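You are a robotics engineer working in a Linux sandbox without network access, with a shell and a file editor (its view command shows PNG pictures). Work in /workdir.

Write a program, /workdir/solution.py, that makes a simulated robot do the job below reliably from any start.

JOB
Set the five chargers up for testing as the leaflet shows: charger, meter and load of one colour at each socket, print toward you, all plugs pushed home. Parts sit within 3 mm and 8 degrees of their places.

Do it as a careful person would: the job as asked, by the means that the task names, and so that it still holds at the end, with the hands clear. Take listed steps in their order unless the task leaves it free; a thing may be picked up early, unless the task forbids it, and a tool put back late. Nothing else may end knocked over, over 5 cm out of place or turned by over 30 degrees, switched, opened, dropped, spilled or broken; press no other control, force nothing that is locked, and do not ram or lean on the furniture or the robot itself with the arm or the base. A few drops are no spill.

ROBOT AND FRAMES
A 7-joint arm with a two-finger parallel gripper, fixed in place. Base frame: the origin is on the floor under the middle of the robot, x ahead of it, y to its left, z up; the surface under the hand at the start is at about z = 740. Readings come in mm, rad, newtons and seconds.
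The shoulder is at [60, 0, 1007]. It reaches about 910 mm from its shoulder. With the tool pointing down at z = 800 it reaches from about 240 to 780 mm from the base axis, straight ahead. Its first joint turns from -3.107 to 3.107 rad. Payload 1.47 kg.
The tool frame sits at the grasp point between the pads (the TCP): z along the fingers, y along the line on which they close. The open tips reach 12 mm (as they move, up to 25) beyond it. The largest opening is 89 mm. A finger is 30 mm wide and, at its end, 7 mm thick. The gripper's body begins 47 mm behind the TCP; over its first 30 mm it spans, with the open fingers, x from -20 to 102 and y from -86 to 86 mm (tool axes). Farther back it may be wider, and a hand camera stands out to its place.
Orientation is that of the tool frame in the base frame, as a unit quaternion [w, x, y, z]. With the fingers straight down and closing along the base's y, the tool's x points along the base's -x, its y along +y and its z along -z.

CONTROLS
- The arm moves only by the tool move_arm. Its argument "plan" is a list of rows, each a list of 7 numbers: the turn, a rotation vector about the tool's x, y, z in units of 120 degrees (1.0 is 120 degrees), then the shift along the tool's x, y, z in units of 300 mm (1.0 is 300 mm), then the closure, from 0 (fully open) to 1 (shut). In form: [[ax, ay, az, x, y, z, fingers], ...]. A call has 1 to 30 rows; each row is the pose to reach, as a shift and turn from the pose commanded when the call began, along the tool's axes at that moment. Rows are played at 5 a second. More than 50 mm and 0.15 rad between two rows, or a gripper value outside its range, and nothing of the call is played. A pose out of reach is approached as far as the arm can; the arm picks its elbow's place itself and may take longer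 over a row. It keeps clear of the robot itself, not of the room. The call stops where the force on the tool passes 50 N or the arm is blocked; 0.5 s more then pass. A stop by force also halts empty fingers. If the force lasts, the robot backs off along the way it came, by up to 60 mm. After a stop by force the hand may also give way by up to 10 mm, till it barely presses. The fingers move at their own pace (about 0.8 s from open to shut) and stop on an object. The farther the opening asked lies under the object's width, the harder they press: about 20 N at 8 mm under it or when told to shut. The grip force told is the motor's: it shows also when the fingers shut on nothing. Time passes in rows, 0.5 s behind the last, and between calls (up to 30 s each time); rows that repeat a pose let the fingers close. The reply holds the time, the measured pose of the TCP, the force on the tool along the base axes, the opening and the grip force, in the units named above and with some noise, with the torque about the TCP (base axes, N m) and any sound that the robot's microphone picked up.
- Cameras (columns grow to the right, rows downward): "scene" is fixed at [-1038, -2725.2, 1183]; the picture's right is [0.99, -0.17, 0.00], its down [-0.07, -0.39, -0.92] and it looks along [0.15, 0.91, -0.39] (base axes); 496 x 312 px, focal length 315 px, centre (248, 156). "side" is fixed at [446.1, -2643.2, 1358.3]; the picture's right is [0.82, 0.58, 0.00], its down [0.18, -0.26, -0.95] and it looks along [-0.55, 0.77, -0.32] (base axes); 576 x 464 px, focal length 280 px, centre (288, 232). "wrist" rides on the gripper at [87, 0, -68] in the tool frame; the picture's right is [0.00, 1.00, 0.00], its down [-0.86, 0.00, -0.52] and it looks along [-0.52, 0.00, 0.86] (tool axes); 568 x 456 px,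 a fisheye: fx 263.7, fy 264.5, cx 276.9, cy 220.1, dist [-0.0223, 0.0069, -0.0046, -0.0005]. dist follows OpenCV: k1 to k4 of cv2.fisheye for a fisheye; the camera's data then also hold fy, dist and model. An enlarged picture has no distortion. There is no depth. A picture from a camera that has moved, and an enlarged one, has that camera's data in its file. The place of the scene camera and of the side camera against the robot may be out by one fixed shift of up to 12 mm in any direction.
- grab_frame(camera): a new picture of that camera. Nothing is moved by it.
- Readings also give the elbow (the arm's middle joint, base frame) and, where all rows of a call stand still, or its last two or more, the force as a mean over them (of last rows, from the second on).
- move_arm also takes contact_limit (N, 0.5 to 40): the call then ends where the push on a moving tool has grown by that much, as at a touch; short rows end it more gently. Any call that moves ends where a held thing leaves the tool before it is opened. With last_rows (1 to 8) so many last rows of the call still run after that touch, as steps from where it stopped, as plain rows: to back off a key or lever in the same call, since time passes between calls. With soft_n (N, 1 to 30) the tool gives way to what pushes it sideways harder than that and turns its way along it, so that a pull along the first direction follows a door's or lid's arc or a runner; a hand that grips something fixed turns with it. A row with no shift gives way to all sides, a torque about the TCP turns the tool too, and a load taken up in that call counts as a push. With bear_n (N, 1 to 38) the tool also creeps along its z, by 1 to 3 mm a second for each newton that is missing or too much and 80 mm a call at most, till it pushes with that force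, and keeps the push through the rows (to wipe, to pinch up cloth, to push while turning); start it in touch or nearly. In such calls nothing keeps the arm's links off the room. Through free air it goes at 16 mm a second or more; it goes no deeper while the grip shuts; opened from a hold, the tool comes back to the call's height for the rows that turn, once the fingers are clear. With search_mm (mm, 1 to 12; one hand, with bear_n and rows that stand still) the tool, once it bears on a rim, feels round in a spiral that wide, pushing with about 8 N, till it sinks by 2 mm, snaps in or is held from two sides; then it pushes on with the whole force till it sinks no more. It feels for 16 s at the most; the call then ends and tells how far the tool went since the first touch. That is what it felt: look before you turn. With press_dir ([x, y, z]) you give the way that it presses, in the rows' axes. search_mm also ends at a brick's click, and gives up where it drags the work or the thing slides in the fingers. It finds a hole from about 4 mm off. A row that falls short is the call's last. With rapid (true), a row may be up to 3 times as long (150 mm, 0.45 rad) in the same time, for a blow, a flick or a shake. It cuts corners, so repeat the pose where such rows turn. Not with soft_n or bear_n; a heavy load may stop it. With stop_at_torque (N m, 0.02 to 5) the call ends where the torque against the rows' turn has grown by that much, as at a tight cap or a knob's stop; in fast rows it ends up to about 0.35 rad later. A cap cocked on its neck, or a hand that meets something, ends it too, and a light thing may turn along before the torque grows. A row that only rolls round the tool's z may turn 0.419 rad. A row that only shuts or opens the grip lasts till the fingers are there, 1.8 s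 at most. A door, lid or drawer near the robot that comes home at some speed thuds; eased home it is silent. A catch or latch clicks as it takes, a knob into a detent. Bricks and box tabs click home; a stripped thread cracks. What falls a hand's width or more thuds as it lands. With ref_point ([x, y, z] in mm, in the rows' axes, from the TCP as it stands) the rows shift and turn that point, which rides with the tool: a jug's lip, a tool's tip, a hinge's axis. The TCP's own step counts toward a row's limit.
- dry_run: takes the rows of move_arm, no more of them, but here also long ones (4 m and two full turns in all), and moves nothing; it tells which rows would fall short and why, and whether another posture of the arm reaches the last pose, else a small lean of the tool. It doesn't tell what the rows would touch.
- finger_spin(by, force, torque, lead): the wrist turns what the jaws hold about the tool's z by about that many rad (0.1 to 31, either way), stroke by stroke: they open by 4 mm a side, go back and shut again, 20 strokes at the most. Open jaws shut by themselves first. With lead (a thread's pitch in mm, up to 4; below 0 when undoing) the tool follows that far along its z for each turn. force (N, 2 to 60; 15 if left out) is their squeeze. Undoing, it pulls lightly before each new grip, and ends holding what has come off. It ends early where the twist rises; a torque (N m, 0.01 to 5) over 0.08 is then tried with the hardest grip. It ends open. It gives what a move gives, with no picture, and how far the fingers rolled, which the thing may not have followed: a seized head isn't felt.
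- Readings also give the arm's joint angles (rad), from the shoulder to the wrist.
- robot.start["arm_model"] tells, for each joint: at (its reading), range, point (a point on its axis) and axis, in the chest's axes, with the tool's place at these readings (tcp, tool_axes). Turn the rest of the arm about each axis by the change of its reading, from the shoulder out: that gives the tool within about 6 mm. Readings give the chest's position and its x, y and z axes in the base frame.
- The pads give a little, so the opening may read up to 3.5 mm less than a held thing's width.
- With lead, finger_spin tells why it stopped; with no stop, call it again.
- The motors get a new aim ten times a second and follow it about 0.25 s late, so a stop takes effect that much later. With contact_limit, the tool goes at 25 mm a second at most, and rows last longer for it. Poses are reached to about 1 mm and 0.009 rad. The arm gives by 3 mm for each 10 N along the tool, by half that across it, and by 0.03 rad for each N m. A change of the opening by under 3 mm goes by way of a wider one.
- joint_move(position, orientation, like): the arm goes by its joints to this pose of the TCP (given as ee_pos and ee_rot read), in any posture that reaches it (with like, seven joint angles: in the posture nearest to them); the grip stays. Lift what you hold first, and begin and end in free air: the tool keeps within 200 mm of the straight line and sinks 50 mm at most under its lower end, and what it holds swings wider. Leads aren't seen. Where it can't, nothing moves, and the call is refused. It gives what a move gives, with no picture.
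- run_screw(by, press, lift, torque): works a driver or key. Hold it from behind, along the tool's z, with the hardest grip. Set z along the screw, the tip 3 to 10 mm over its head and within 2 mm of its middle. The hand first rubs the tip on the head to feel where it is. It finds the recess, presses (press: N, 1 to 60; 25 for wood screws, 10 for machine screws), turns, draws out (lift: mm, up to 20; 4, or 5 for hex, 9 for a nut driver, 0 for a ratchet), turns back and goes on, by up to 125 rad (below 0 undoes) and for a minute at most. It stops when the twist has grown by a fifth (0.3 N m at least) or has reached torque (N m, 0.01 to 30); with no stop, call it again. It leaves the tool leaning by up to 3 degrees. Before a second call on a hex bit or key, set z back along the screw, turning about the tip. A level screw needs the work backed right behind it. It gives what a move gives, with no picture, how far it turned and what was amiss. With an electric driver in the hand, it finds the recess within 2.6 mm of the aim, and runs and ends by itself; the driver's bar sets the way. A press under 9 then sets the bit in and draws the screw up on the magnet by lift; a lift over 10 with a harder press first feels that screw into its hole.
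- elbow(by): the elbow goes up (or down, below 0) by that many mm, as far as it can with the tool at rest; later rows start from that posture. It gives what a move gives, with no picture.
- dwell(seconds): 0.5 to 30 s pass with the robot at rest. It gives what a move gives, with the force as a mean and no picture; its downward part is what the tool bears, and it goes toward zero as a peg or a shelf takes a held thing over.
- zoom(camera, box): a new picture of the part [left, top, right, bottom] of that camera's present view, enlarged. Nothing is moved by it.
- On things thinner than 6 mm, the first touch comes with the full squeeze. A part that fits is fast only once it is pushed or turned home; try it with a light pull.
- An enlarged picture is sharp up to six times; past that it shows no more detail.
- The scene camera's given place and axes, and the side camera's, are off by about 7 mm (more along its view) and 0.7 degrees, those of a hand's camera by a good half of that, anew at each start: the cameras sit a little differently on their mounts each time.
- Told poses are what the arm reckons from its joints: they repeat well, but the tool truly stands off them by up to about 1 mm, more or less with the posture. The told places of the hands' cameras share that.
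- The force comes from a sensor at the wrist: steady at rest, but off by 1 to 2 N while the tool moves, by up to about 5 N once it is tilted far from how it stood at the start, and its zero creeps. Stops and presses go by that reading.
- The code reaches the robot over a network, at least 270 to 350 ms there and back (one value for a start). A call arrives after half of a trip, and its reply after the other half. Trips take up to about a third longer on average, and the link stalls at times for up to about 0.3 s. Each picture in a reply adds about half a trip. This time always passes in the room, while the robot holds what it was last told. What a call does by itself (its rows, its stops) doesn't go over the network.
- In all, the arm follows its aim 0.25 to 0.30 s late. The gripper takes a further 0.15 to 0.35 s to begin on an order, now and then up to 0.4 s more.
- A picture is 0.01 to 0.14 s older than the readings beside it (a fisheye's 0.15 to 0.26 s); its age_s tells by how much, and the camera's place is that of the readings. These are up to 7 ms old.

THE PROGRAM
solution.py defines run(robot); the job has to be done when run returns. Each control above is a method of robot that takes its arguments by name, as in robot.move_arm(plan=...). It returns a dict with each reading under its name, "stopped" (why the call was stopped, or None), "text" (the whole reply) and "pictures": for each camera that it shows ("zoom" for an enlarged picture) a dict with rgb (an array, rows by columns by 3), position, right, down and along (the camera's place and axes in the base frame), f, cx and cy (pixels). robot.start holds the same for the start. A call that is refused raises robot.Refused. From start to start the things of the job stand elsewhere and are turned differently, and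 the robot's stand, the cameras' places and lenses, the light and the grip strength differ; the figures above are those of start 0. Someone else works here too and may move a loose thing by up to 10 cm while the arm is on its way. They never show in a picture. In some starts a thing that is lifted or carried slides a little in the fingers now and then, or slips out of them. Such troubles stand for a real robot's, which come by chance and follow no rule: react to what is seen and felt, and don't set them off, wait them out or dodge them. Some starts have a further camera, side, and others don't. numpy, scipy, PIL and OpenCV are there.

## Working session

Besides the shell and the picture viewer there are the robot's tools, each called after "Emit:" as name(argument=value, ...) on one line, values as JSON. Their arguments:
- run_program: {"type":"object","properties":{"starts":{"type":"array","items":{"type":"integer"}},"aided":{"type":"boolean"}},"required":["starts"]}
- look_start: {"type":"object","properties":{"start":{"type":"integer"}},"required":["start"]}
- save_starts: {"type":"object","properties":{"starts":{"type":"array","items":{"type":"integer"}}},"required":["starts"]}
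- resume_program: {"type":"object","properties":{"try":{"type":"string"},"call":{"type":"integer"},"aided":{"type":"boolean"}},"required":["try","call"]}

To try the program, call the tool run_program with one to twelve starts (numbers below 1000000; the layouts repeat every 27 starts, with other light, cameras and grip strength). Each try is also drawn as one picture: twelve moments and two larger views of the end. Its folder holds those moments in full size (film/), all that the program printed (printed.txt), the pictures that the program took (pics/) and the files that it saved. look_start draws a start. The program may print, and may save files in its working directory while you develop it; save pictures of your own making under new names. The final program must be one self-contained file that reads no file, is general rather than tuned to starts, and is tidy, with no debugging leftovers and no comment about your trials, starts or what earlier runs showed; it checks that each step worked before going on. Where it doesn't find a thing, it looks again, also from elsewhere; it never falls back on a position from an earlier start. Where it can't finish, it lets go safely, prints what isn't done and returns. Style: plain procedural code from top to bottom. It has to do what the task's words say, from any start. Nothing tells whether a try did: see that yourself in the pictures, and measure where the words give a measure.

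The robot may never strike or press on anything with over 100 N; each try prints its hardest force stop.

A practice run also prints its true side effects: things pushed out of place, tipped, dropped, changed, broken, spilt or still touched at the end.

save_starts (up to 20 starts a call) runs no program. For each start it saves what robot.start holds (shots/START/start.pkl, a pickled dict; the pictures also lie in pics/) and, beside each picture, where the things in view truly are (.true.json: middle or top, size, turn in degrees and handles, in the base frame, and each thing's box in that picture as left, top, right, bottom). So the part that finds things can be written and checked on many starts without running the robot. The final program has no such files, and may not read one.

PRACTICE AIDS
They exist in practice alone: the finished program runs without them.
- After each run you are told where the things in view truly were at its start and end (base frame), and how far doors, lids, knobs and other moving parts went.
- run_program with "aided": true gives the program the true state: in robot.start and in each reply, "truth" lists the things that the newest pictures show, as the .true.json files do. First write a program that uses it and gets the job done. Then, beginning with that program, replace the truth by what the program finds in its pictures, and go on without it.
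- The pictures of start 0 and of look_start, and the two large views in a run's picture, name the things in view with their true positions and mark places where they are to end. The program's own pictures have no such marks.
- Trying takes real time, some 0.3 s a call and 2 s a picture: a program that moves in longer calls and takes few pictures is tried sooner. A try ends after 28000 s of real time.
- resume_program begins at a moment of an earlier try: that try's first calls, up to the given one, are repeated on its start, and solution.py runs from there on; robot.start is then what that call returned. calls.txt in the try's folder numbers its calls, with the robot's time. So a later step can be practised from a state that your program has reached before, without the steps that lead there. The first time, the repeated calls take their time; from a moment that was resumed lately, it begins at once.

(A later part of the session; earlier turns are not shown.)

```bash
cd /workdir && cat src/d_cam.py src/e_see.py
```

```text
# ---------------------------------------------------------------- pictures

def view_of(w, picture):
    """A picture with the poses of the tool and of the camera, as it truly sits on its mount."""
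    U, _, V = np.linalg.svd(np.column_stack([picture['right'], picture['down'], picture['along']]))
    tool = pose(w.tool[:3, 3], U @ V @ MOUNT[:3, :3].T)
    return SimpleNamespace(rgb=picture['rgb'].astype(np.float32), tool=tool, camera=tool @ w.mount,
                           opening=w.opening, dist=picture.get('dist'), joints=w.joints,
                           f=np.array([picture['f'], picture.get('fy', picture['f'])]),
                           centre=np.array([picture['cx'], picture['cy']]) - 0.5)


def project(view, points):
    local = (points - view.camera[:3, 3]) @ view.camera[:3, :3]
    if view.dist is None:
        return view.centre + view.f * local[..., :2] / np.maximum(local[..., 2:], 1)
    radius = np.linalg.norm(local[..., :2], axis=-1, keepdims=True) + 1e-9
    angle = np.minimum(np.arctan2(radius, local[..., 2:]), 1.5)
    bent = angle * np.polyval([*view.dist[::-1], 1], angle ** 2)
    return view.centre + view.f * bent * local[..., :2] / radius


def sample(image, pixels):
    """Image values at pixel positions of any shape; zero outside the image."""
    flat = pixels.reshape(-1, 2).astype(np.float32)
    grid = np.vstack([flat, np.zeros((-len(flat) % 256, 2), np.float32)]).reshape(-1, 256, 2)
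    values = cv2.remap(image, grid, None, cv2.INTER_LINEAR).reshape(-1, *image.shape[2:])
    return values[:len(flat)].reshape(*pixels.shape[:-1], *image.shape[2:])


def hand_in(view):
    return placed(view.tool, joined(fingers(view.opening), PALM))


def wide_view(w):
    w.wide = view_of(w, w.robot.grab_frame(camera='wrist')['pictures']['wrist'])
    return w.wide


def close_view(w, point, radius):
    """An enlarged picture of what lies within a radius of a point."""
    lens = SimpleNamespace(**{**vars(w.wide), 'camera': w.tool @ w.mount})
    middle = project(lens, np.asarray(point, float))
    half = np.clip(w.wide.f[0] * np.arctan2(radius, np.linalg.norm(point - lens.camera[:3, 3])), 40, 150)
    middle = np.clip(middle, half, np.array(w.wide.rgb.shape[1::-1]) - half)
    box = [int(v) for v in (*(middle - half), *(middle + half))]
    return view_of(w, w.robot.zoom(camera='wrist', box=box)['pictures']['zoom'])


def looking_pose(point, distance, heading, slant, roll=0.0):
    """The tool pose whose camera looks at a point, slanted from straight down toward a heading (degrees)."""
    lean = np.degrees(np.arctan2(-GAZE[0], GAZE[2]))
    R = turn(Z, heading) @ turn(Y, -slant) @ turn(Z, roll) @ TOOL_DOWN @ turn(Y, lean)
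    return pose(point - R @ (distance * GAZE + EYE), R)


def bearing(w, point):
    return np.degrees(np.arctan2(point[1] - w.shoulder[1], point[0] - w.shoulder[0]))


def heading_of(frame):
    return np.degrees(np.arctan2(frame[1, 0], frame[0, 0]))


def visit(w, point, distance, heading, slant):
    """Bring the camera to rest where it sees a point along a direction. Tells whether that could be done."""
    room, options = obstacles(w), []
    for roll in (0, 35, -35, 70, -70, 110, -110):
        tool = looking_pose(point, distance, heading, slant, roll)
        if clearance(tool, carried_shape(w), open_air(w))[0] > ELBOW_ROOM + 2:
            q = best_posture(w, tool, room)
            if q is not None:
                effort = np.abs(q - w.joints).max() + 0.3 * abs(q[2]) + 3 * max(q[3] - 2.6, 0) + abs(roll) / 200
                options.append((effort, len(options), q))
    if not any(travel(w, q) for _, _, q in sorted(options)[:2]):
        return False
    note(w, w.robot.dwell(seconds=0.5))
    return True


def map_of(view, frame, xs, ys, height):
    """The picture laid out on a level plane, rows along the frame's x and columns along its y."""
    grid = np.stack(np.broadcast_arrays(xs[:, None], ys[None], height), -1)
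    return sample(view.rgb, project(view, apply(frame, grid)))


# ---------------------------------------------------------------- finding the strip

def ring_response(plan, grain):
    """How much a map looks like a bright socket ring on a dark ground, at each place."""
    light = np.log(plan.max(2) + 12)
    reach = int(28 / grain)
    radius = grain * np.hypot(*np.mgrid[-reach:reach + 1, -reach:reach + 1])

    def mean(middle, half):
        kernel = np.clip((half - np.abs(radius - middle)) / grain + 0.5, 0, 1).astype(np.float32)
        return cv2.filter2D(light, -1, kernel / kernel.sum())

    return mean(RING_RADIUS, 1.2) - np.maximum(mean(RING_RADIUS - 5, 2), mean(RING_RADIUS + 5, 1.5))


def spot_strip(w, view):
    """The fixture's frame from one wide picture, and how clearly its five rings show."""
    grain = 1.5
    xs, ys = [view.camera[i, 3] + np.arange(-450, 450, grain) for i in (0, 1)]
    response = ring_response(map_of(view, pose(), xs, ys, w.table + STRIP_TOP), grain)
    response = np.clip(ndimage.maximum_filter(response, 3), 0, 0.4)
    best = (0, None)
    for heading in np.arange(0, 180, 1.0):
        across = turn(Z, heading)[:2, 1]
        total = sum(np.sqrt(np.roll(response, tuple(np.rint(-y * across / grain).astype(int)), (0, 1)))
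                    for y in SOCKETS)
        i, j = np.unravel_index(total.argmax(), total.shape)
        if total[i, j] > best[0]:
            away = turn(Z, heading)[:2, 0] @ [xs[i], ys[j]] > 0
            best = (total[i, j], pose([xs[i], ys[j], w.table], turn(Z, heading + (0 if away else 180))))
    return best[1], (best[0] / len(SOCKETS)) ** 2


def ring_pixels(w, view, leeway):
    """The sockets that a view shows whole, as (index, pixel of the ring's middle)."""
    grain, found = 0.25, []
    span = np.arange(-28 - leeway, 28.01 + leeway, grain)
    for index, y in enumerate(SOCKETS):
        rim = apply(w.fixture, [0, y, STRIP_TOP] + turn(Z, np.arange(0, 360, 30.0)) @ X * (RING_RADIUS + 7))
        pixels = project(view, rim)
        if (pixels.min() < 0 or pixels.max() > len(view.rgb)
                or hidden(view.camera[:3, 3], rim, hand_in(view)).any()):
            continue
        margin = int(28 / grain)
        response = ring_response(map_of(view, w.fixture, span, span + y, STRIP_TOP), grain)
        response = response[margin:-margin, margin:-margin]
        if response.max() > 0.15:
            peak = np.array(ndimage.center_of_mass(np.maximum(response - 0.8 * response.max(), 0)))
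            middle = [*(peak * grain - leeway + [0, y]), STRIP_TOP]
            found.append((index, project(view, apply(w.fixture, middle))))
    return found


def calibrate(w, sightings):
    """Fit the camera's seat on its mount and the fixture's frame to the rings seen from several sides."""
    first = w.fixture

    def unpack(p):
        return MOUNT @ nudge([*p[:3], *p[3:6] / 200]), first @ nudge([*p[6:9], 0, 0, p[9] / 200])

    def misfit(p):
        mount, fixture = unpack(p)
        errors = [p[:3] / 25, p[3:6] / 10]
        for view, rings in sightings:
            view.camera = view.tool @ mount
            for index, pixel in rings:
                middle = apply(fixture, [0, SOCKETS[index], STRIP_TOP])
                errors.append((project(view, middle) - pixel) / view.f * np.linalg.norm(middle - view.camera[:3, 3]))
        return np.concatenate(errors)

    fit = least_squares(misfit, np.zeros(10), loss='soft_l1', f_scale=0.5)
    w.mount, w.fixture = unpack(fit.x)
    w.table = w.fixture[2, 3]
    return np.sqrt(np.mean(misfit(fit.x)[6:] ** 2))


def find_strip(w):
    """Find the strip from high up, then measure it and the camera from close by. Returns the close pictures."""
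    ahead = bearing(w, w.tool[:3, 3])
    for offset in (0, -30, 30, -60, 60, -90, 90):
        w.fixture = None
        spot = w.shoulder * [1, 1, 0] + turn(Z, ahead + offset) @ [500, 0, w.table + STRIP_TOP]
        if not visit(w, spot, 380, ahead + offset, 15):
            continue
        frame, clearness = spot_strip(w, wide_view(w))
        if clearness < 0.15:
            continue
        if visit(w, apply(frame, STRIP_TOP * Z), 350, heading_of(frame) + offset / 4, 15):
            frame = spot_strip(w, wide_view(w))[0]
        w.fixture, sightings = frame, []
        for y, side, slant, distance in ((0, 0, 22, 230), (90, 15, 45, 300), (60, 80, 42, 210), (0, 90, 3, 200),
                                         (0, 150, 25, 200), (0, -150, 20, 320), (0, -90, 3, 300),
                                         (-60, -80, 42, 300), (-90, -15, 45, 210), (0, -25, 8, 220)):
            spot = apply(w.fixture, [0, y, STRIP_TOP])
            if visit(w, spot, distance, heading_of(frame) + side, slant):
                view = close_view(w, spot, 125)
                sightings.append((view, ring_pixels(w, view, 16)))
        if sum(len(rings) > 1 for _, rings in sightings) >= 5:
            calibrate(w, sightings)
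            sightings = [(view, ring_pixels(w, view, 3)) for view, _ in sightings]
            error = calibrate(w, sightings)
            log('calibration', round(error, 2), len(sightings), (inverse(MOUNT) @ w.mount)[:3, 3].round(1), w.table)
            if error < 1.0 and len({index for _, rings in sightings for index, _ in rings}) == len(SOCKETS):
                return sightings
    raise Trouble('the strip was not found')

# ---------------------------------------------------------------- seeing the parts

HUES = {'red': (2, 16, 0.45), 'green': (135, 35, 0.3), 'blue': (210, 22, 0.35), 'yellow': (45, 11, 0.55)}


def ramp(value, low, high):
    return np.clip((value - low) / (high - low), 0, 1)


def colour_maps(w, rgb):
    """For each colour, for the table and for 'dark', how well each pixel fits it, with the board taken as grey."""
    hue, saturation, value = cv2.split(cv2.cvtColor((rgb / w.grey).astype(np.float32), cv2.COLOR_RGB2HSV))

    def near(middle, spread):
        return ramp(-np.abs((hue - middle + 180) % 360 - 180), -spread - 6, -spread)

    maps = {name: near(middle, spread) * ramp(saturation, least - 0.07, least + 0.07) * ramp(value, 0.15, 0.3)
            for name, (middle, spread, least) in HUES.items()}
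    creamy = near(37, 14) * ramp(saturation, 0.04, 0.07) * ramp(value, 0.6, 1.0)
    maps['white'] = ramp(-saturation, -0.21, -0.17) * np.maximum(ramp(value, 1.6, 2.0), creamy)
    maps['table'] = near(38, 8) * ramp(saturation, 0.18, 0.22) * ramp(-saturation, -0.48, -0.4)
    maps['dark'] = ramp(-value, -0.8, -0.55)
    return maps


def covered(view, shape, grow=0):
    """The pixels on which a set of boxes shows."""
    mask = np.zeros(view.rgb.shape[:2], np.uint8)
    edges = np.array([(a, b) for a in range(8) for b in range(a) if np.abs(SIGNS[a] - SIGNS[b]).sum() == 2])
    for points in corners(shape).reshape(-1, 8, 3):
        ends = points[edges]
        points = (ends[:, :1] + np.linspace(0, 1, 9)[:, None] * (ends[:, 1:] - ends[:, :1])).reshape(-1, 3)
        points = points[(points - view.camera[:3, 3]) @ view.camera[:3, 2] > 15]
        if len(points) > 2:
            hull = cv2.convexHull(np.clip(project(view, points), -9000, 9000).astype(np.int32))
            cv2.fillConvexPoly(mask, hull, 1)
    return cv2.dilate(mask, np.ones((2 * grow + 1, 2 * grow + 1), np.uint8)) > 0


def evidence(w, view, part, near):
    """Small maps that tell how much each pixel speaks for a surface: lit or shaded paint or metal, or a screen."""
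    scale = np.linalg.norm(near - view.camera[:3, 3]) / view.f[0] / 0.8
    small = SimpleNamespace(**vars(view))
    small.rgb = cv2.resize(view.rgb, None, fx=scale, fy=scale, interpolation=cv2.INTER_AREA)
    small.f, small.centre = view.f * scale, (view.centre + 0.5) * scale - 0.5
    maps = colour_maps(w, small.rgb)
    own = cv2.morphologyEx(cv2.medianBlur(maps[part.colour], 3), cv2.MORPH_CLOSE, np.ones((5, 5)))
    table = cv2.morphologyEx(maps['table'], cv2.MORPH_OPEN, np.ones((5, 5)))
    taken = np.any([covered(small, shape, 1) for shape in [hand_in(view), *loose_shapes(w, part)]], 0)
    others = np.max([maps[name] for name in HUES if name != part.colour], 0)
    doubt = np.where(taken, 0.1, np.where(covered(small, placed(w.fixture, joined(STRIP, BLOCKS))), 0.3, 1))
    doubt, worth = doubt * (1 - 0.7 * others), np.where(taken, 0.25, 1)
    light = np.log(small.rgb.mean(2) + 20)
    ribbed = ramp(cv2.blur(np.abs(light - cv2.GaussianBlur(light, (0, 0), 1.5)), (5, 5)), 0.02, 0.06)
    foreign = np.max([maps['white'], ribbed, ~covered(small, placed(w.fixture, BOARD), 3)], 0) * (1 - table)
    lit = worth * own - 0.8 * doubt * (1 - own)
    shaded = worth * own - doubt * (1 - own) * (0.2 + 0.6 * table) if part.colour == 'white' else lit
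    metal = 0.6 * worth * foreign * (1 - others) - doubt * (0.2 * (1 - foreign) + 0.5 * table)
    screen = 0.4 * worth * maps['dark'] - 0.5 * doubt * (1 - maps['dark'])
    layers = np.stack([shaded, lit, metal, metal, screen, screen]).astype(np.float32)
    small.layers = np.stack([cv2.GaussianBlur(layer, (0, 0), 1.6) for layer in layers])
    small.layers[:, [0, -1]] = small.layers[:, :, [0, -1]] = 0
    return small


def area_score(maps, model, poses):
    """How much area (square mm, a view) of fitting colour each pose of a model covers, less what doesn't fit."""
    points = np.c_[model.patches[:, :3], np.ones(len(model.patches))].T.astype(np.float32)
    areas = model.patches[:, 3:6].T.astype(np.float32)
    upward = poses[:, 2, :3].astype(np.float32) @ unit(areas.T).T > 0.6
    layer, total = 2 * model.patches[:, 6].astype(np.int32) + upward, 0
    for view in maps:
        local = (inverse(view.camera) @ poses)[:, :3].astype(np.float32)
        x, y, z = np.swapaxes(local @ points, 0, 1)
        height, width = view.layers.shape[1:]
        column = np.clip(x / z * np.float32(view.f[0]) + np.float32(view.centre[0] + 0.5), 0, width - 1)
        row = np.clip(y / z * np.float32(view.f[1]) + np.float32(view.centre[1] + 0.5), 0, height - 1)
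        seen = np.maximum(-(unit(local[:, None, :, 3]) @ local[:, :, :3])[:, 0] @ areas, 0)
        total = total + dot(seen, view.layers[layer, row.astype(np.int32), column.astype(np.int32)])
    return total / len(maps)


def climb(w, maps, model, poses, rounds, freedom=None):
    """Improve poses by random trials, each by itself, keeping the better ones; rounds are (keep, mm, rad)."""
    middle = pose([0, 0, model.height / 2])
    scores = area_score(maps, model, poses)
    for keep, reach, twist in rounds:
        best = np.argsort(-scores)[:keep]
        poses, scores = poses[best], scores[best]
        for _ in range(4):
            steps = w.dice.normal(size=(len(poses), 10, 6)) * np.repeat([reach, twist], 3)
            steps *= w.dice.uniform(0.2, 1, steps.shape[:2] + (1,)) * (1 if freedom is None else freedom)
            trials = poses[:, None] @ middle @ nudge(steps.reshape(-1, 6)).reshape(-1, 10, 4, 4) @ inverse(middle)
            tried = area_score(maps, model, trials.reshape(-1, 4, 4)).reshape(-1, 10)
            rows, pick = np.arange(len(poses)), tried.argmax(1)
            better = tried[rows, pick] > scores
            poses[better], scores[better] = trials[rows, pick][better], tried[rows, pick][better]
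    return poses[np.argsort(-scores)]


def find_edges(view, model, T, blockers, leeway):
    """Match a model's visible edges to the picture: points, their directions across, offsets (mm), strengths."""
    if not hasattr(view, 'tones'):
        view.tones = cv2.GaussianBlur(np.log(view.rgb + 20), (0, 0), 1.0)
    eye, lines = apply(inverse(T), view.camera[:3, 3]), model.lines
    ray = unit(lines[:, :3] - eye)
    across = np.cross(lines[:, 3:6], ray)
    front = np.stack([dot(ray, lines[:, 6:9]), dot(ray, lines[:, 9:12])]) < -0.02
    keep = (front.any(0) | (lines[:, 13] != 0)) & (np.linalg.norm(across, axis=1) > 0.3)
    across, outward = unit(across), lines[:, 6:9] + lines[:, 9:12]
    side = np.where(lines[:, 13] != 0, lines[:, 13], np.sign(dot(across, outward)) * ~front.all(0))
    points = lines[:, :3] + (side * lines[:, 12])[:, None] * across
    keep &= ~hidden(eye, points + (lines[:, 13] == 0)[:, None] * outward * (lines[:, 12:13] + 0.05), model.opaque, 0.3)
    points, along, across = apply(T, points[keep]), lines[keep, 3:6] @ T[:3, :3].T, across[keep] @ T[:3, :3].T
    pixels = project(view, points)
    keep = ((pixels > 12) & (pixels < len(view.rgb) - 12)).all(1) & ~hidden(view.camera[:3, 3], points, blockers)
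    points, along, across, pixels = points[keep], along[keep], across[keep], pixels[keep]
    if not len(points):
        return points, across, np.zeros(0), np.zeros(0)
    grain = 0.15
    offsets = grain * np.arange(-int(leeway / grain) - 2, int(leeway / grain) + 3)
    grid = (pixels[:, None, None] + offsets[:, None, None] * (project(view, points + across) - pixels)[:, None, None]
            + np.linspace(-1, 1, 5)[:, None] * (project(view, points + along) - pixels)[:, None, None])
    profile = sample(view.tones, np.clip(grid, 0, len(view.rgb) - 1)).mean(2)
    slope = np.linalg.norm(profile[:, 2:] - profile[:, :-2], axis=2) / (2 * grain)
    before, here, after = slope[:, :-2], slope[:, 1:-1], slope[:, 2:]
    strength = np.where((here >= before) & (here > after), ramp(here, 0.08, 0.35), 0)
    pick = (strength * np.sqrt(here) * np.exp(-(offsets[2:-2] / leeway) ** 2 * 1.5)).argmax(1)
    at = np.arange(len(points)), pick
    bend = np.minimum(before[at] - 2 * here[at] + after[at], -1e-6)
    fine = np.clip(0.5 * (before[at] - after[at]) / bend, -0.5, 0.5)
    return points, across, offsets[2:-2][pick] + grain * fine, strength[at]


def fit_edges(views, model, T, room, leeways=(2.4, 1.6, 1.0, 0.6), stiffness=np.zeros(6)):
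    """Refine a pose on the edges in the views. Returns it, with the number of edge samples found and expected."""
    first, middle = T, pose([0, 0, model.height / 2])
    close = point_gaps(T[:3, 3], room) < 110
    blockers = [joined(hand_in(view), (room[0][close], room[1][close])) for view in views]
    for leeway in leeways:
        found = [find_edges(view, model, T, shape, leeway) for view, shape in zip(views, blockers)]
        points, across, offsets, strength = map(np.concatenate, zip(*found))
        points, across = apply(inverse(T @ middle), points), across @ T[:3, :3]
        J = np.hstack([across, np.cross(points, across) / 20])
        drift = inverse(first @ middle) @ T @ middle
        drift, step = np.r_[drift[:3, 3], 20 * rotation_vector(drift[:3, :3])], np.zeros(6)
        for spread in (leeway, leeway / 2, leeway / 3, leeway / 4):
            weights = strength / (1 + ((offsets - J @ step) / spread) ** 2) ** 2
            step = np.linalg.solve((J.T * weights) @ J + np.diag(stiffness + 0.05),
                                   (J.T * weights) @ offsets - stiffness * drift)
        T = T @ middle @ nudge([*step[:3], *step[3:] / 20]) @ inverse(middle)
    return T, (strength * ramp(-np.abs(offsets - J @ step), -0.55, -0.25)).sum(), len(offsets)


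def half_turn(model, axis):
    middle = pose([0, 0, model.height / 2])
    return middle @ pose(rotation=turn(axis, 180)) @ inverse(middle)


def same_outline(model, A, B, reach=2.5):
    """Whether two poses put the body in the same place, whichever way its print faces."""
    a, b = corners(placed(A, model.body)), corners(placed(B, model.body))
    return np.linalg.norm(a[:, None] - b, axis=2).min(1).max() < reach


def recognise(w, views, part, near):
    """The best pose of a part near a point, but for the side of its print, and how well (0 to 1) its edges fit."""
    model, room = KINDS[part.kind], obstacles(w, part)
    maps = [evidence(w, view, part, near) for view in views]
    resting = [turn(Z, heading) @ R for heading in range(0, 360, 15)
               for R in (np.eye(3), turn(X, 90), turn(X, -90), turn(Y, 90))]
    rotations = np.concatenate([np.tile(resting, (25, 1, 1)), Rotation.random(2400, w.dice).as_matrix()])
    centres = near + w.dice.normal(size=(len(rotations), 3)) * 11
    poses = pose(centres - rotations @ [0, 0, model.height / 2], rotations)
    guesses = []
    for T in climb(w, maps, model, poses, [(300, 6, 0.2), (200, 3, 0.15), (150, 2, 0.1), (120, 1, 0.05)]):
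        if len(guesses) < 12 and not any(same_outline(model, T, other, 4) for other in guesses):
            guesses.append(T)

    def judged(T):
        T, found, expected = fit_edges(views, model, T, room, (3.0, 2.0, 1.2, 0.6))
        sunk = max(0, -clearance(T, model.body, room)[0] - 1.5)
        afloat = max(0, clearance(T, model.solid, room)[0] - 2.5)
        area = area_score(maps, model, T[None])[0]
        score = (found - 0.35 * expected) / len(views) + area / 25 - 3 * min(sunk, 10) - min(afloat, 10)
        return score, T, found / max(expected, 60) - 0.02 * min(sunk, 10)

    flips = [half_turn(model, Y)] + [half_turn(model, axis) for axis in (X, Z) if part.kind == 'meter']
    ranked = sorted(map(judged, guesses), key=lambda entry: -entry[0])
    ranked += [judged(T @ flip) for _, T, _ in ranked[:3] for flip in flips]
    for attempt in range(14):
        _, T, fit = max(ranked, key=lambda entry: entry[0])
        if fit < 0.85:
            T = T @ flips[0] if fit < 0.6 and attempt % 3 == 1 else T
            ranked.append(judged(T @ nudge(w.dice.normal(size=6) * np.repeat([2.0, 0.06], 3) * w.dice.random())))
    return max(ranked, key=lambda entry: entry[0])[1:]


def showing(view, points, normals, blockers):
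    """Which points of a surface a view shows."""
    eye, pixels = view.camera[:3, 3], project(view, points)
    inside = ((pixels > 3) & (pixels < np.array(view.rgb.shape[1::-1]) - 3)).all(1)
    return (inside & (dot(unit(eye - points), normals) > 0.2)
            & ~hidden(eye, points + 0.5 * normals, joined(hand_in(view), blockers)))


def paint_colour(w, views, part, T):
    """The colour that shows on a part's painted faces."""
    model, tones = KINDS[part.kind], []
    patches = model.patches[model.patches[:, 6] == PAINT]
    points, normals = apply(T, patches[:, :3]), unit(patches[:, 3:6]) @ T[:3, :3].T
    for view in views:
        tones.append(sample(view.rgb, project(view, points))[showing(view, points, normals, obstacles(w, part))])
    maps = colour_maps(w, np.concatenate(tones + [np.zeros((1, 3))])[None])
    best = max(HUES, key=lambda name: maps[name].mean())
    return best if maps[best].mean() > 0.4 else 'white' if maps['white'].mean() > 0.15 else None


def ink(w, view, part, T):
    """What a view says of a part's -y face: above 0 where it shows the print, below 0 where it shows none."""
    model = KINDS[part.kind]
    x0, x1, z0, z1 = model.label
    xs, zs = np.meshgrid(np.arange(x0, x1, 0.4), np.arange(z0, z1, 0.4))
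    points = apply(T, np.stack([xs.ravel(), np.full(xs.size, -model.body[1][0, 1]), zs.ravel()], 1))
    clear = showing(view, points, -T[:3, 1], obstacles(w, part))
    if clear.mean() < 0.7:
        return 0.0
    tones = np.log(sample(cv2.GaussianBlur(view.rgb, (0, 0), 0.7), project(view, points)) + 20)
    ground = ndimage.median_filter(tones.reshape(*xs.shape, 3), (1, 25, 1)).reshape(-1, 3)
    contrast = np.percentile(np.abs(tones - ground).max(1)[clear], 88)
    squareness = unit(points.mean(0) - view.camera[:3, 3]) @ T[:3, 1]
    return float(np.clip(1.5 * np.log(contrast / 0.085 + 1e-3), -1, 1) * ramp(squareness, 0.2, 0.55))


def print_side(w, views, part, T):
    """How sure the views make it (1 is sure) that the print is on the -y face, or, below 0, on the other."""
    behind = T @ half_turn(KINDS[part.kind], Z)
    return sum(ink(w, view, part, T) - ink(w, view, part, behind) for view in views)
```

```bash
cd /workdir && cat runs/032_start121/log.txt | tail -80 | cut -c1-200; cat dev.py; cat lay.py
```

```text
led [ 0.01 -0.47  0.13  2.73 -1.31  0.05  1.43] (np.float64(0.6047262297715803), np.float64(0.46941022070210225))
  in hand 1.0 [ 0.04  6.08 -0.41] [ 4.5 -0.   0. ]
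  in hand 0.93 [0.01 0.15 0.54] [0.5 0.  0. ]
  lowered [-0.7  0.4 18.4] [ 0.5  0.  -0.7] idle [-0.5  0.  -0.6]
  lowered [ 0.4  0.2 18.4] [-1.   0.1  1.2] idle [-0.2 -0.1 -0.9]
  lowered [-0.1 -0.3 18.4] [-1.   0.5  0. ] idle [-0.5  0.  -0.9]
  lowered [0.2 1.8 9. ] [ 2.1  0.3 -5. ] idle [-0.3  0.  -1.1]
  pushed 0 [-0.1  1.6  4.4] 0.2
  in hand 0.99 [ 0.02 -0.37  0.09] [-0.4  0.  -0. ]
  pressed 4.0 0 [1.6 0.7 4.2] [-0.6 -0.1 -0.3]
  pressed 18.0 0 [2.  0.8 0.7] [-2.   0.  12.9]
PRINT Setback: the white charger did not go home.
found white charger 0.84 3 ([0.0, 128.0, 74.0], 'z', [-0.01, -0.0, 1.0], 'print', [-1.0, 0.0, -0.01])
  pressed 4.0 0 [-0.  -0.   0.8] [-0.6 -0.2 -0.6]
  pressed 18.0 1 [ 0.5  0.4 -1. ] [-2.4 -0.7 16.7]
770 green charger -> flat cost 2.0 36.0 50.0 [11, 0]
  second look 0.96 120 0.3 0.5 ink 1.0
  gripped 36.0 23 [-1.   0.5 -0.9]
refused [ 1.42 -0.26 -0.49  2.55  2.71 -0.75  0.65] [ 0.89  0.06 -0.22  2.16  1.36  0.12 -0.  ]
led [ 2.38 -0.25 -1.72  2.31  0.37 -0.1   0.78] (np.float64(0.9358719796128678), np.float64(0.3726116905098279))
refused [ 2.38 -0.25 -1.72  2.31  0.37 -0.1   0.78] [ 0.38  0.39  0.03  1.77 -0.01  0.98 -0.63]
led [ 2.71 -0.64 -2.11  1.74 -0.6   1.12 -0.25] (np.float64(0.6344755330492705), np.float64(0.3152350548076833))
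refused [ 2.71 -0.64 -2.11  1.74 -0.6   1.12 -0.25] [ 0.39  0.46  0.02  1.82 -0.01  0.86 -0.63]
led [ 1.09  0.62 -0.8   1.8   0.53  0.96 -0.99] (np.float64(0.7940227672067419), np.float64(0.3432944759512719))
  in hand 0.87 [-0.03 -0.12 -0.36] [1.1 0.  0. ]
953 green charger -> goal cost 2.2 36.0 50.0 [30, 60]
  second look 0.84 110 0.4 0.8 ink 0.7
  gripped 36.0 23 [-0.5  0.  -1.2]
  in hand 0.98 [0.07 0.2  0.27] [ 0.3 -0.   0. ]
  lowered [ 0.4 -0.3  6.3] [-0.1  1.  -0.2] idle [-0.3  0.4 -0.8]
  pushed 0 [-0.1 -0.2  4.7] 1.2
  in hand 0.98 [0.06 0.06 0.15] [ 0.1 -0.   0. ]
  pressed 4.0 0 [ 1.8 -0.7  3.9] [-0.8  0.  -0.7]
  pressed 18.0 1 [ 1.7 -0.2 -0.9] [-3.   0.2 14.2]
1029 yellow charger -> goal cost 5.2 36.0 43.0 [60, 30]
  second look 0.95 122 0.3 0.5 ink 1.0
  gripped 36.0 23 [-0.8 -0.2 -1.1]
refused [ 0.65 -0.26 -1.6   2.    0.49  1.5   2.09] [ 2.13  0.4  -2.5   2.58  0.88  0.54  2.09]
led [ 0.22 -0.41 -0.62  2.65 -0.1   0.35  2.8 ] (np.float64(0.7907343933884314), np.float64(0.25279120643389813))
  in hand 0.83 [ 0.03  2.27 -0.98] [ 2.8 -0.  -0. ]
  in hand 0.84 [0.14 4.87 1.17] [ 7.6 -0.   0. ]
  in hand 0.86 [ 0.18 -0.31  0.2 ] [ 0.3 -0.   0. ]
PRINT Setback: a move was stopped: stopped in row 3: the force on the tool changed by as much as was asked; the commanded pose now lies on the row's line, as far along as the tool got.
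  in hand 0.85 [ 0.18 -0.2   0.11] [ 0.1 -0.   0. ]
PRINT Setback: a move was stopped: stopped in row 4: the force on the tool changed by as much as was asked; the commanded pose now lies on the row's line, as far along as the tool got.
  in hand 0.85 [ 0.17  0.04 -0.02] [-0. -0.  0.]
PRINT Setback: a move was stopped: stopped in row 3: the force on the tool changed by as much as was asked; the commanded pose now lies on the row's line, as far along as the tool got.
  in hand 0.86 [ 0.17 -0.12  0.12] [ 0.2 -0.   0. ]
PRINT Setback: a move was stopped: stopped in row 3: the force on the tool changed by as much as was asked; the commanded pose now lies on the row's line, as far along as the tool got.
found yellow charger 0.89 3 ([134.0, -260.0, 15.0], 'z', [0.82, -0.54, -0.18], 'print', [0.15, -0.1, 0.98])
1202 yellow charger -> flat cost 2.3 36.0 50.0 [10, 0]
  second look 0.99 114 0.4 0.6 ink 1.0
  gripped 36.0 23 [-0.5  0.  -0.9]
  in hand 0.93 [0.01 0.51 0.17] [ 0.5 -0.  -0. ]
1255 yellow charger -> goal cost 2.7 36.0 50.0 [60, 30]
  second look 0.99 122 0.7 0.6 ink 1.0
  gripped 36.0 23 [-1.1 -0.4 -0.6]
refused [-1.03  0.71  0.23  1.54  0.84  1.42 -2.25] [-0.74 -0.3   0.4   2.58  0.72  0.43  2.21]
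led [-0.58 -0.29  0.24  2.59  0.63  0.4   2.28] (np.float64(0.5076501995076448), np.float64(0.27059761379053376))
  in hand 0.86 [0.03 0.6  0.11] [-0.2  0.  -0. ]
PRINT Setback: a move was stopped: stopped in row 4: the force on the tool changed by as much as was asked; the commanded pose now lies on the row's line, as far along as the tool got.
  in hand 0.85 [0.02 0.5  0.05] [ 0.1  0.  -0. ]
PRINT Setback: a move was stopped: stopped in row 2: the force on the tool changed by as much as was asked; the commanded pose now lies on the row's line, as far along as the tool got.
  in hand 0.85 [0.02 0.12 0.08] [-0.  0. -0.]
PRINT Setback: a move was stopped: stopped in row 3: the force on the tool changed by as much as was asked; the commanded pose now lies on the row's line, as far along as the tool got.
  in hand 0.85 [0.   0.11 0.07] [-0.1 -0.  -0. ]
PRINT Setback: a move was stopped: stopped in row 3: the force on the tool changed by as much as was asked; the commanded pose now lies on the row's line, as far along as the tool got.
found yellow charger 0.82 3 ([114.0, -253.0, 18.0], 'z', [0.83, -0.53, -0.19], 'print', [0.22, -0.0, 0.97])
1419 yellow charger -> flat cost 1.9 36.0 50.0 [13, 0]
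  second look 0.96 124 0.3 0.7 ink 1.0
  gripped 36.0 23 [-0.3 -0.2 -0.7]
  in hand 0.93 [ 0.23 -1.18  0.74] [-1.3  0.   0. ]
1474 yellow charger -> goal cost 2.5 36.0 50.0 [60, 30]
  second look 0.99 122 0.6 0.6 ink 1.0
  gripped 36.0 23 [-0.1  0.4  0.1]
refused [-1.03  0.7   0.22  1.55  0.85  1.42 -2.25] [-0.74 -0.3   0.4   2.58  0.72  0.43  2.21]
led [-0.58 -0.29  0.24  2.59  0.64  0.4   2.27] (np.float64(0.7044531531224419), np.float64(0.21962222271981016))
  in hand 0.82 [ 0.16  0.69 -0.08] [-0.  0.  0.]
PRINT Setback: a move was stopped: stopped in row 3: the force on the tool changed by as much as was asked; the commanded pose now lies on the row's line, as far along as the tool got.
ABORT setbacks
"""Development harness: traces calls, and (aided) true movements."""
import sys; sys.path.insert(0,'/workdir')
import time,pickle,re,resource,traceback
import numpy as np
class Abort(Exception): pass
class Proxy:
    limit=2600
    def __init__(s,robot,log,watch):
        s.r,s.log,s.start,s.Refused=robot,log,robot.start,robot.Refused
        s.aided='truth' in robot.start; s.true={}; s.n=0; s.watch=watch
        s.tr=open('trace.txt','w'); s.seen(robot.start,quiet=True)
    def seen(s,reply,quiet=False):
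        for t in reply.get('truth') or []:
            if not isinstance(t,dict) or 'centre' not in t: continue
            old=s.true.get(t['name']); new=(*t['centre'],t.get('yaw',0),t.get('tilt',0))
            if old and not quiet and (np.abs(np.subtract(old[:3],new[:3])).max()>0.9 or abs((old[3]-new[3]+180)%360-180)>1.5 or abs(old[4]-new[4])>1.5):
                print('      TRUE',t['name'],old,'->',new,file=s.tr,flush=True)
                s.true[t['name']]=new
            if not old: s.true[t['name']]=new
    def __getattr__(s,name):
        f=getattr(s.r,name)
        def call(**kw):
            args={k:v for k,v in kw.items() if k not in('plan','position','orientation','like','press_dir')}
            if 'plan' in kw: args['rows']=len(kw['plan']); args['to']=[round(v*300,1) for v in kw['plan'][-1][3:6]]+[round(kw['plan'][-1][6],2)]
            if 'like' in kw: args['like']=np.round(kw['like'],2).tolist()
            try: r=f(**kw)
            except s.Refused as e:
                print('   REFUSED',name,args,e,file=s.tr,flush=True); raise
            s.n+=1
            heard=re.search(r'heard.*',r['text'])
            print(s.n,r.get('t'),name,args,r.get('ee_pos'),r.get('ee_rot'),r.get('joint angles') if name=='joint_move' else '',r.get('force'),r.get('width'),(r.get('stopped') or '')[:70],heard.group(0) if heard else '',file=s.tr,flush=True)
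            s.seen(r)
            if (r.get('t') or 0)>s.limit: raise Abort('time')
            if s.aided and s.watch(name):
                s.n+=1; s.seen(s.r.grab_frame(camera='scene'))
            return r
        return call
def harness(robot,main=None,setbacks=6,watch=lambda w,name:False):
    import sol
    t0=time.time(); keep={}; old=sol.new_world
    lines=open('log.txt','w')
    def log(*a):
        print(*a,file=lines,flush=True); print('#',*a,file=proxy.tr,flush=True)
    def nw(r):
        keep['w']=old(r); return keep['w']
    proxy=Proxy(robot,log,lambda name:watch(keep.get('w'),name))
    sol.new_world,sol.log=nw,log
    count=[0]
    def pr(*a):
        log('PRINT',*a); print(' '.join(map(str,a))[:150]); count[0]+=1
        if count[0]>setbacks: raise Abort('setbacks')
    sol.print=pr
    try: (main or sol.run)(proxy)
    except Abort as e: log('ABORT',e); print('ABORT',e)
    except Exception: log(traceback.format_exc()); raise
    finally:
        print('real',round(time.time()-t0),'cpu',round(time.process_time()),'MB',resource.getrusage(resource.RUSAGE_SELF).ru_maxrss//1024)
        if 'w' in keep:
            w=keep['w']; w.robot=None; w.reply={k:v for k,v in w.reply.items() if k!='pictures'}
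            try: pickle.dump(w,open('w.pkl','wb'))
            except Exception as e: print(e)
import sys,re,pickle,ast; sys.path.insert(0,'/workdir')
import numpy as np
import sol
def layout(run):
    w=pickle.load(open(f'/workdir/runs/{run}/w.pkl','rb'))
    for p in w.parts.values(): p.pose=None; p.done=False; p.moves=p.failures=0; p.last_seen=None
    for l in open(f'/workdir/runs/{run}/log.txt'):
        m=re.match(r'found (\w+) (\w+) \S+ \d (\(.*\))',l)
        if m and w.parts[m.group(2),m.group(1)].pose is None:
            mid,_,z,_,pr=ast.literal_eval(m.group(3)); z=sol.unit(np.array(z)); y=-np.array(pr); y=sol.unit(y-z*(y@z))
            R=np.column_stack([np.cross(y,z),y,z])
            w.parts[m.group(2),m.group(1)].pose=w.fixture@sol.pose(np.array(mid)-z*sol.KINDS[m.group(2)].height/2,R)
    w.held=None; w.snaps=0; w.popped=dict.fromkeys(sol.COLOURS,0); w.closure=0.0; w.plan=None; w.setbacks=w.stalls=w.inspections=0; w.retreat=None
    return w
```

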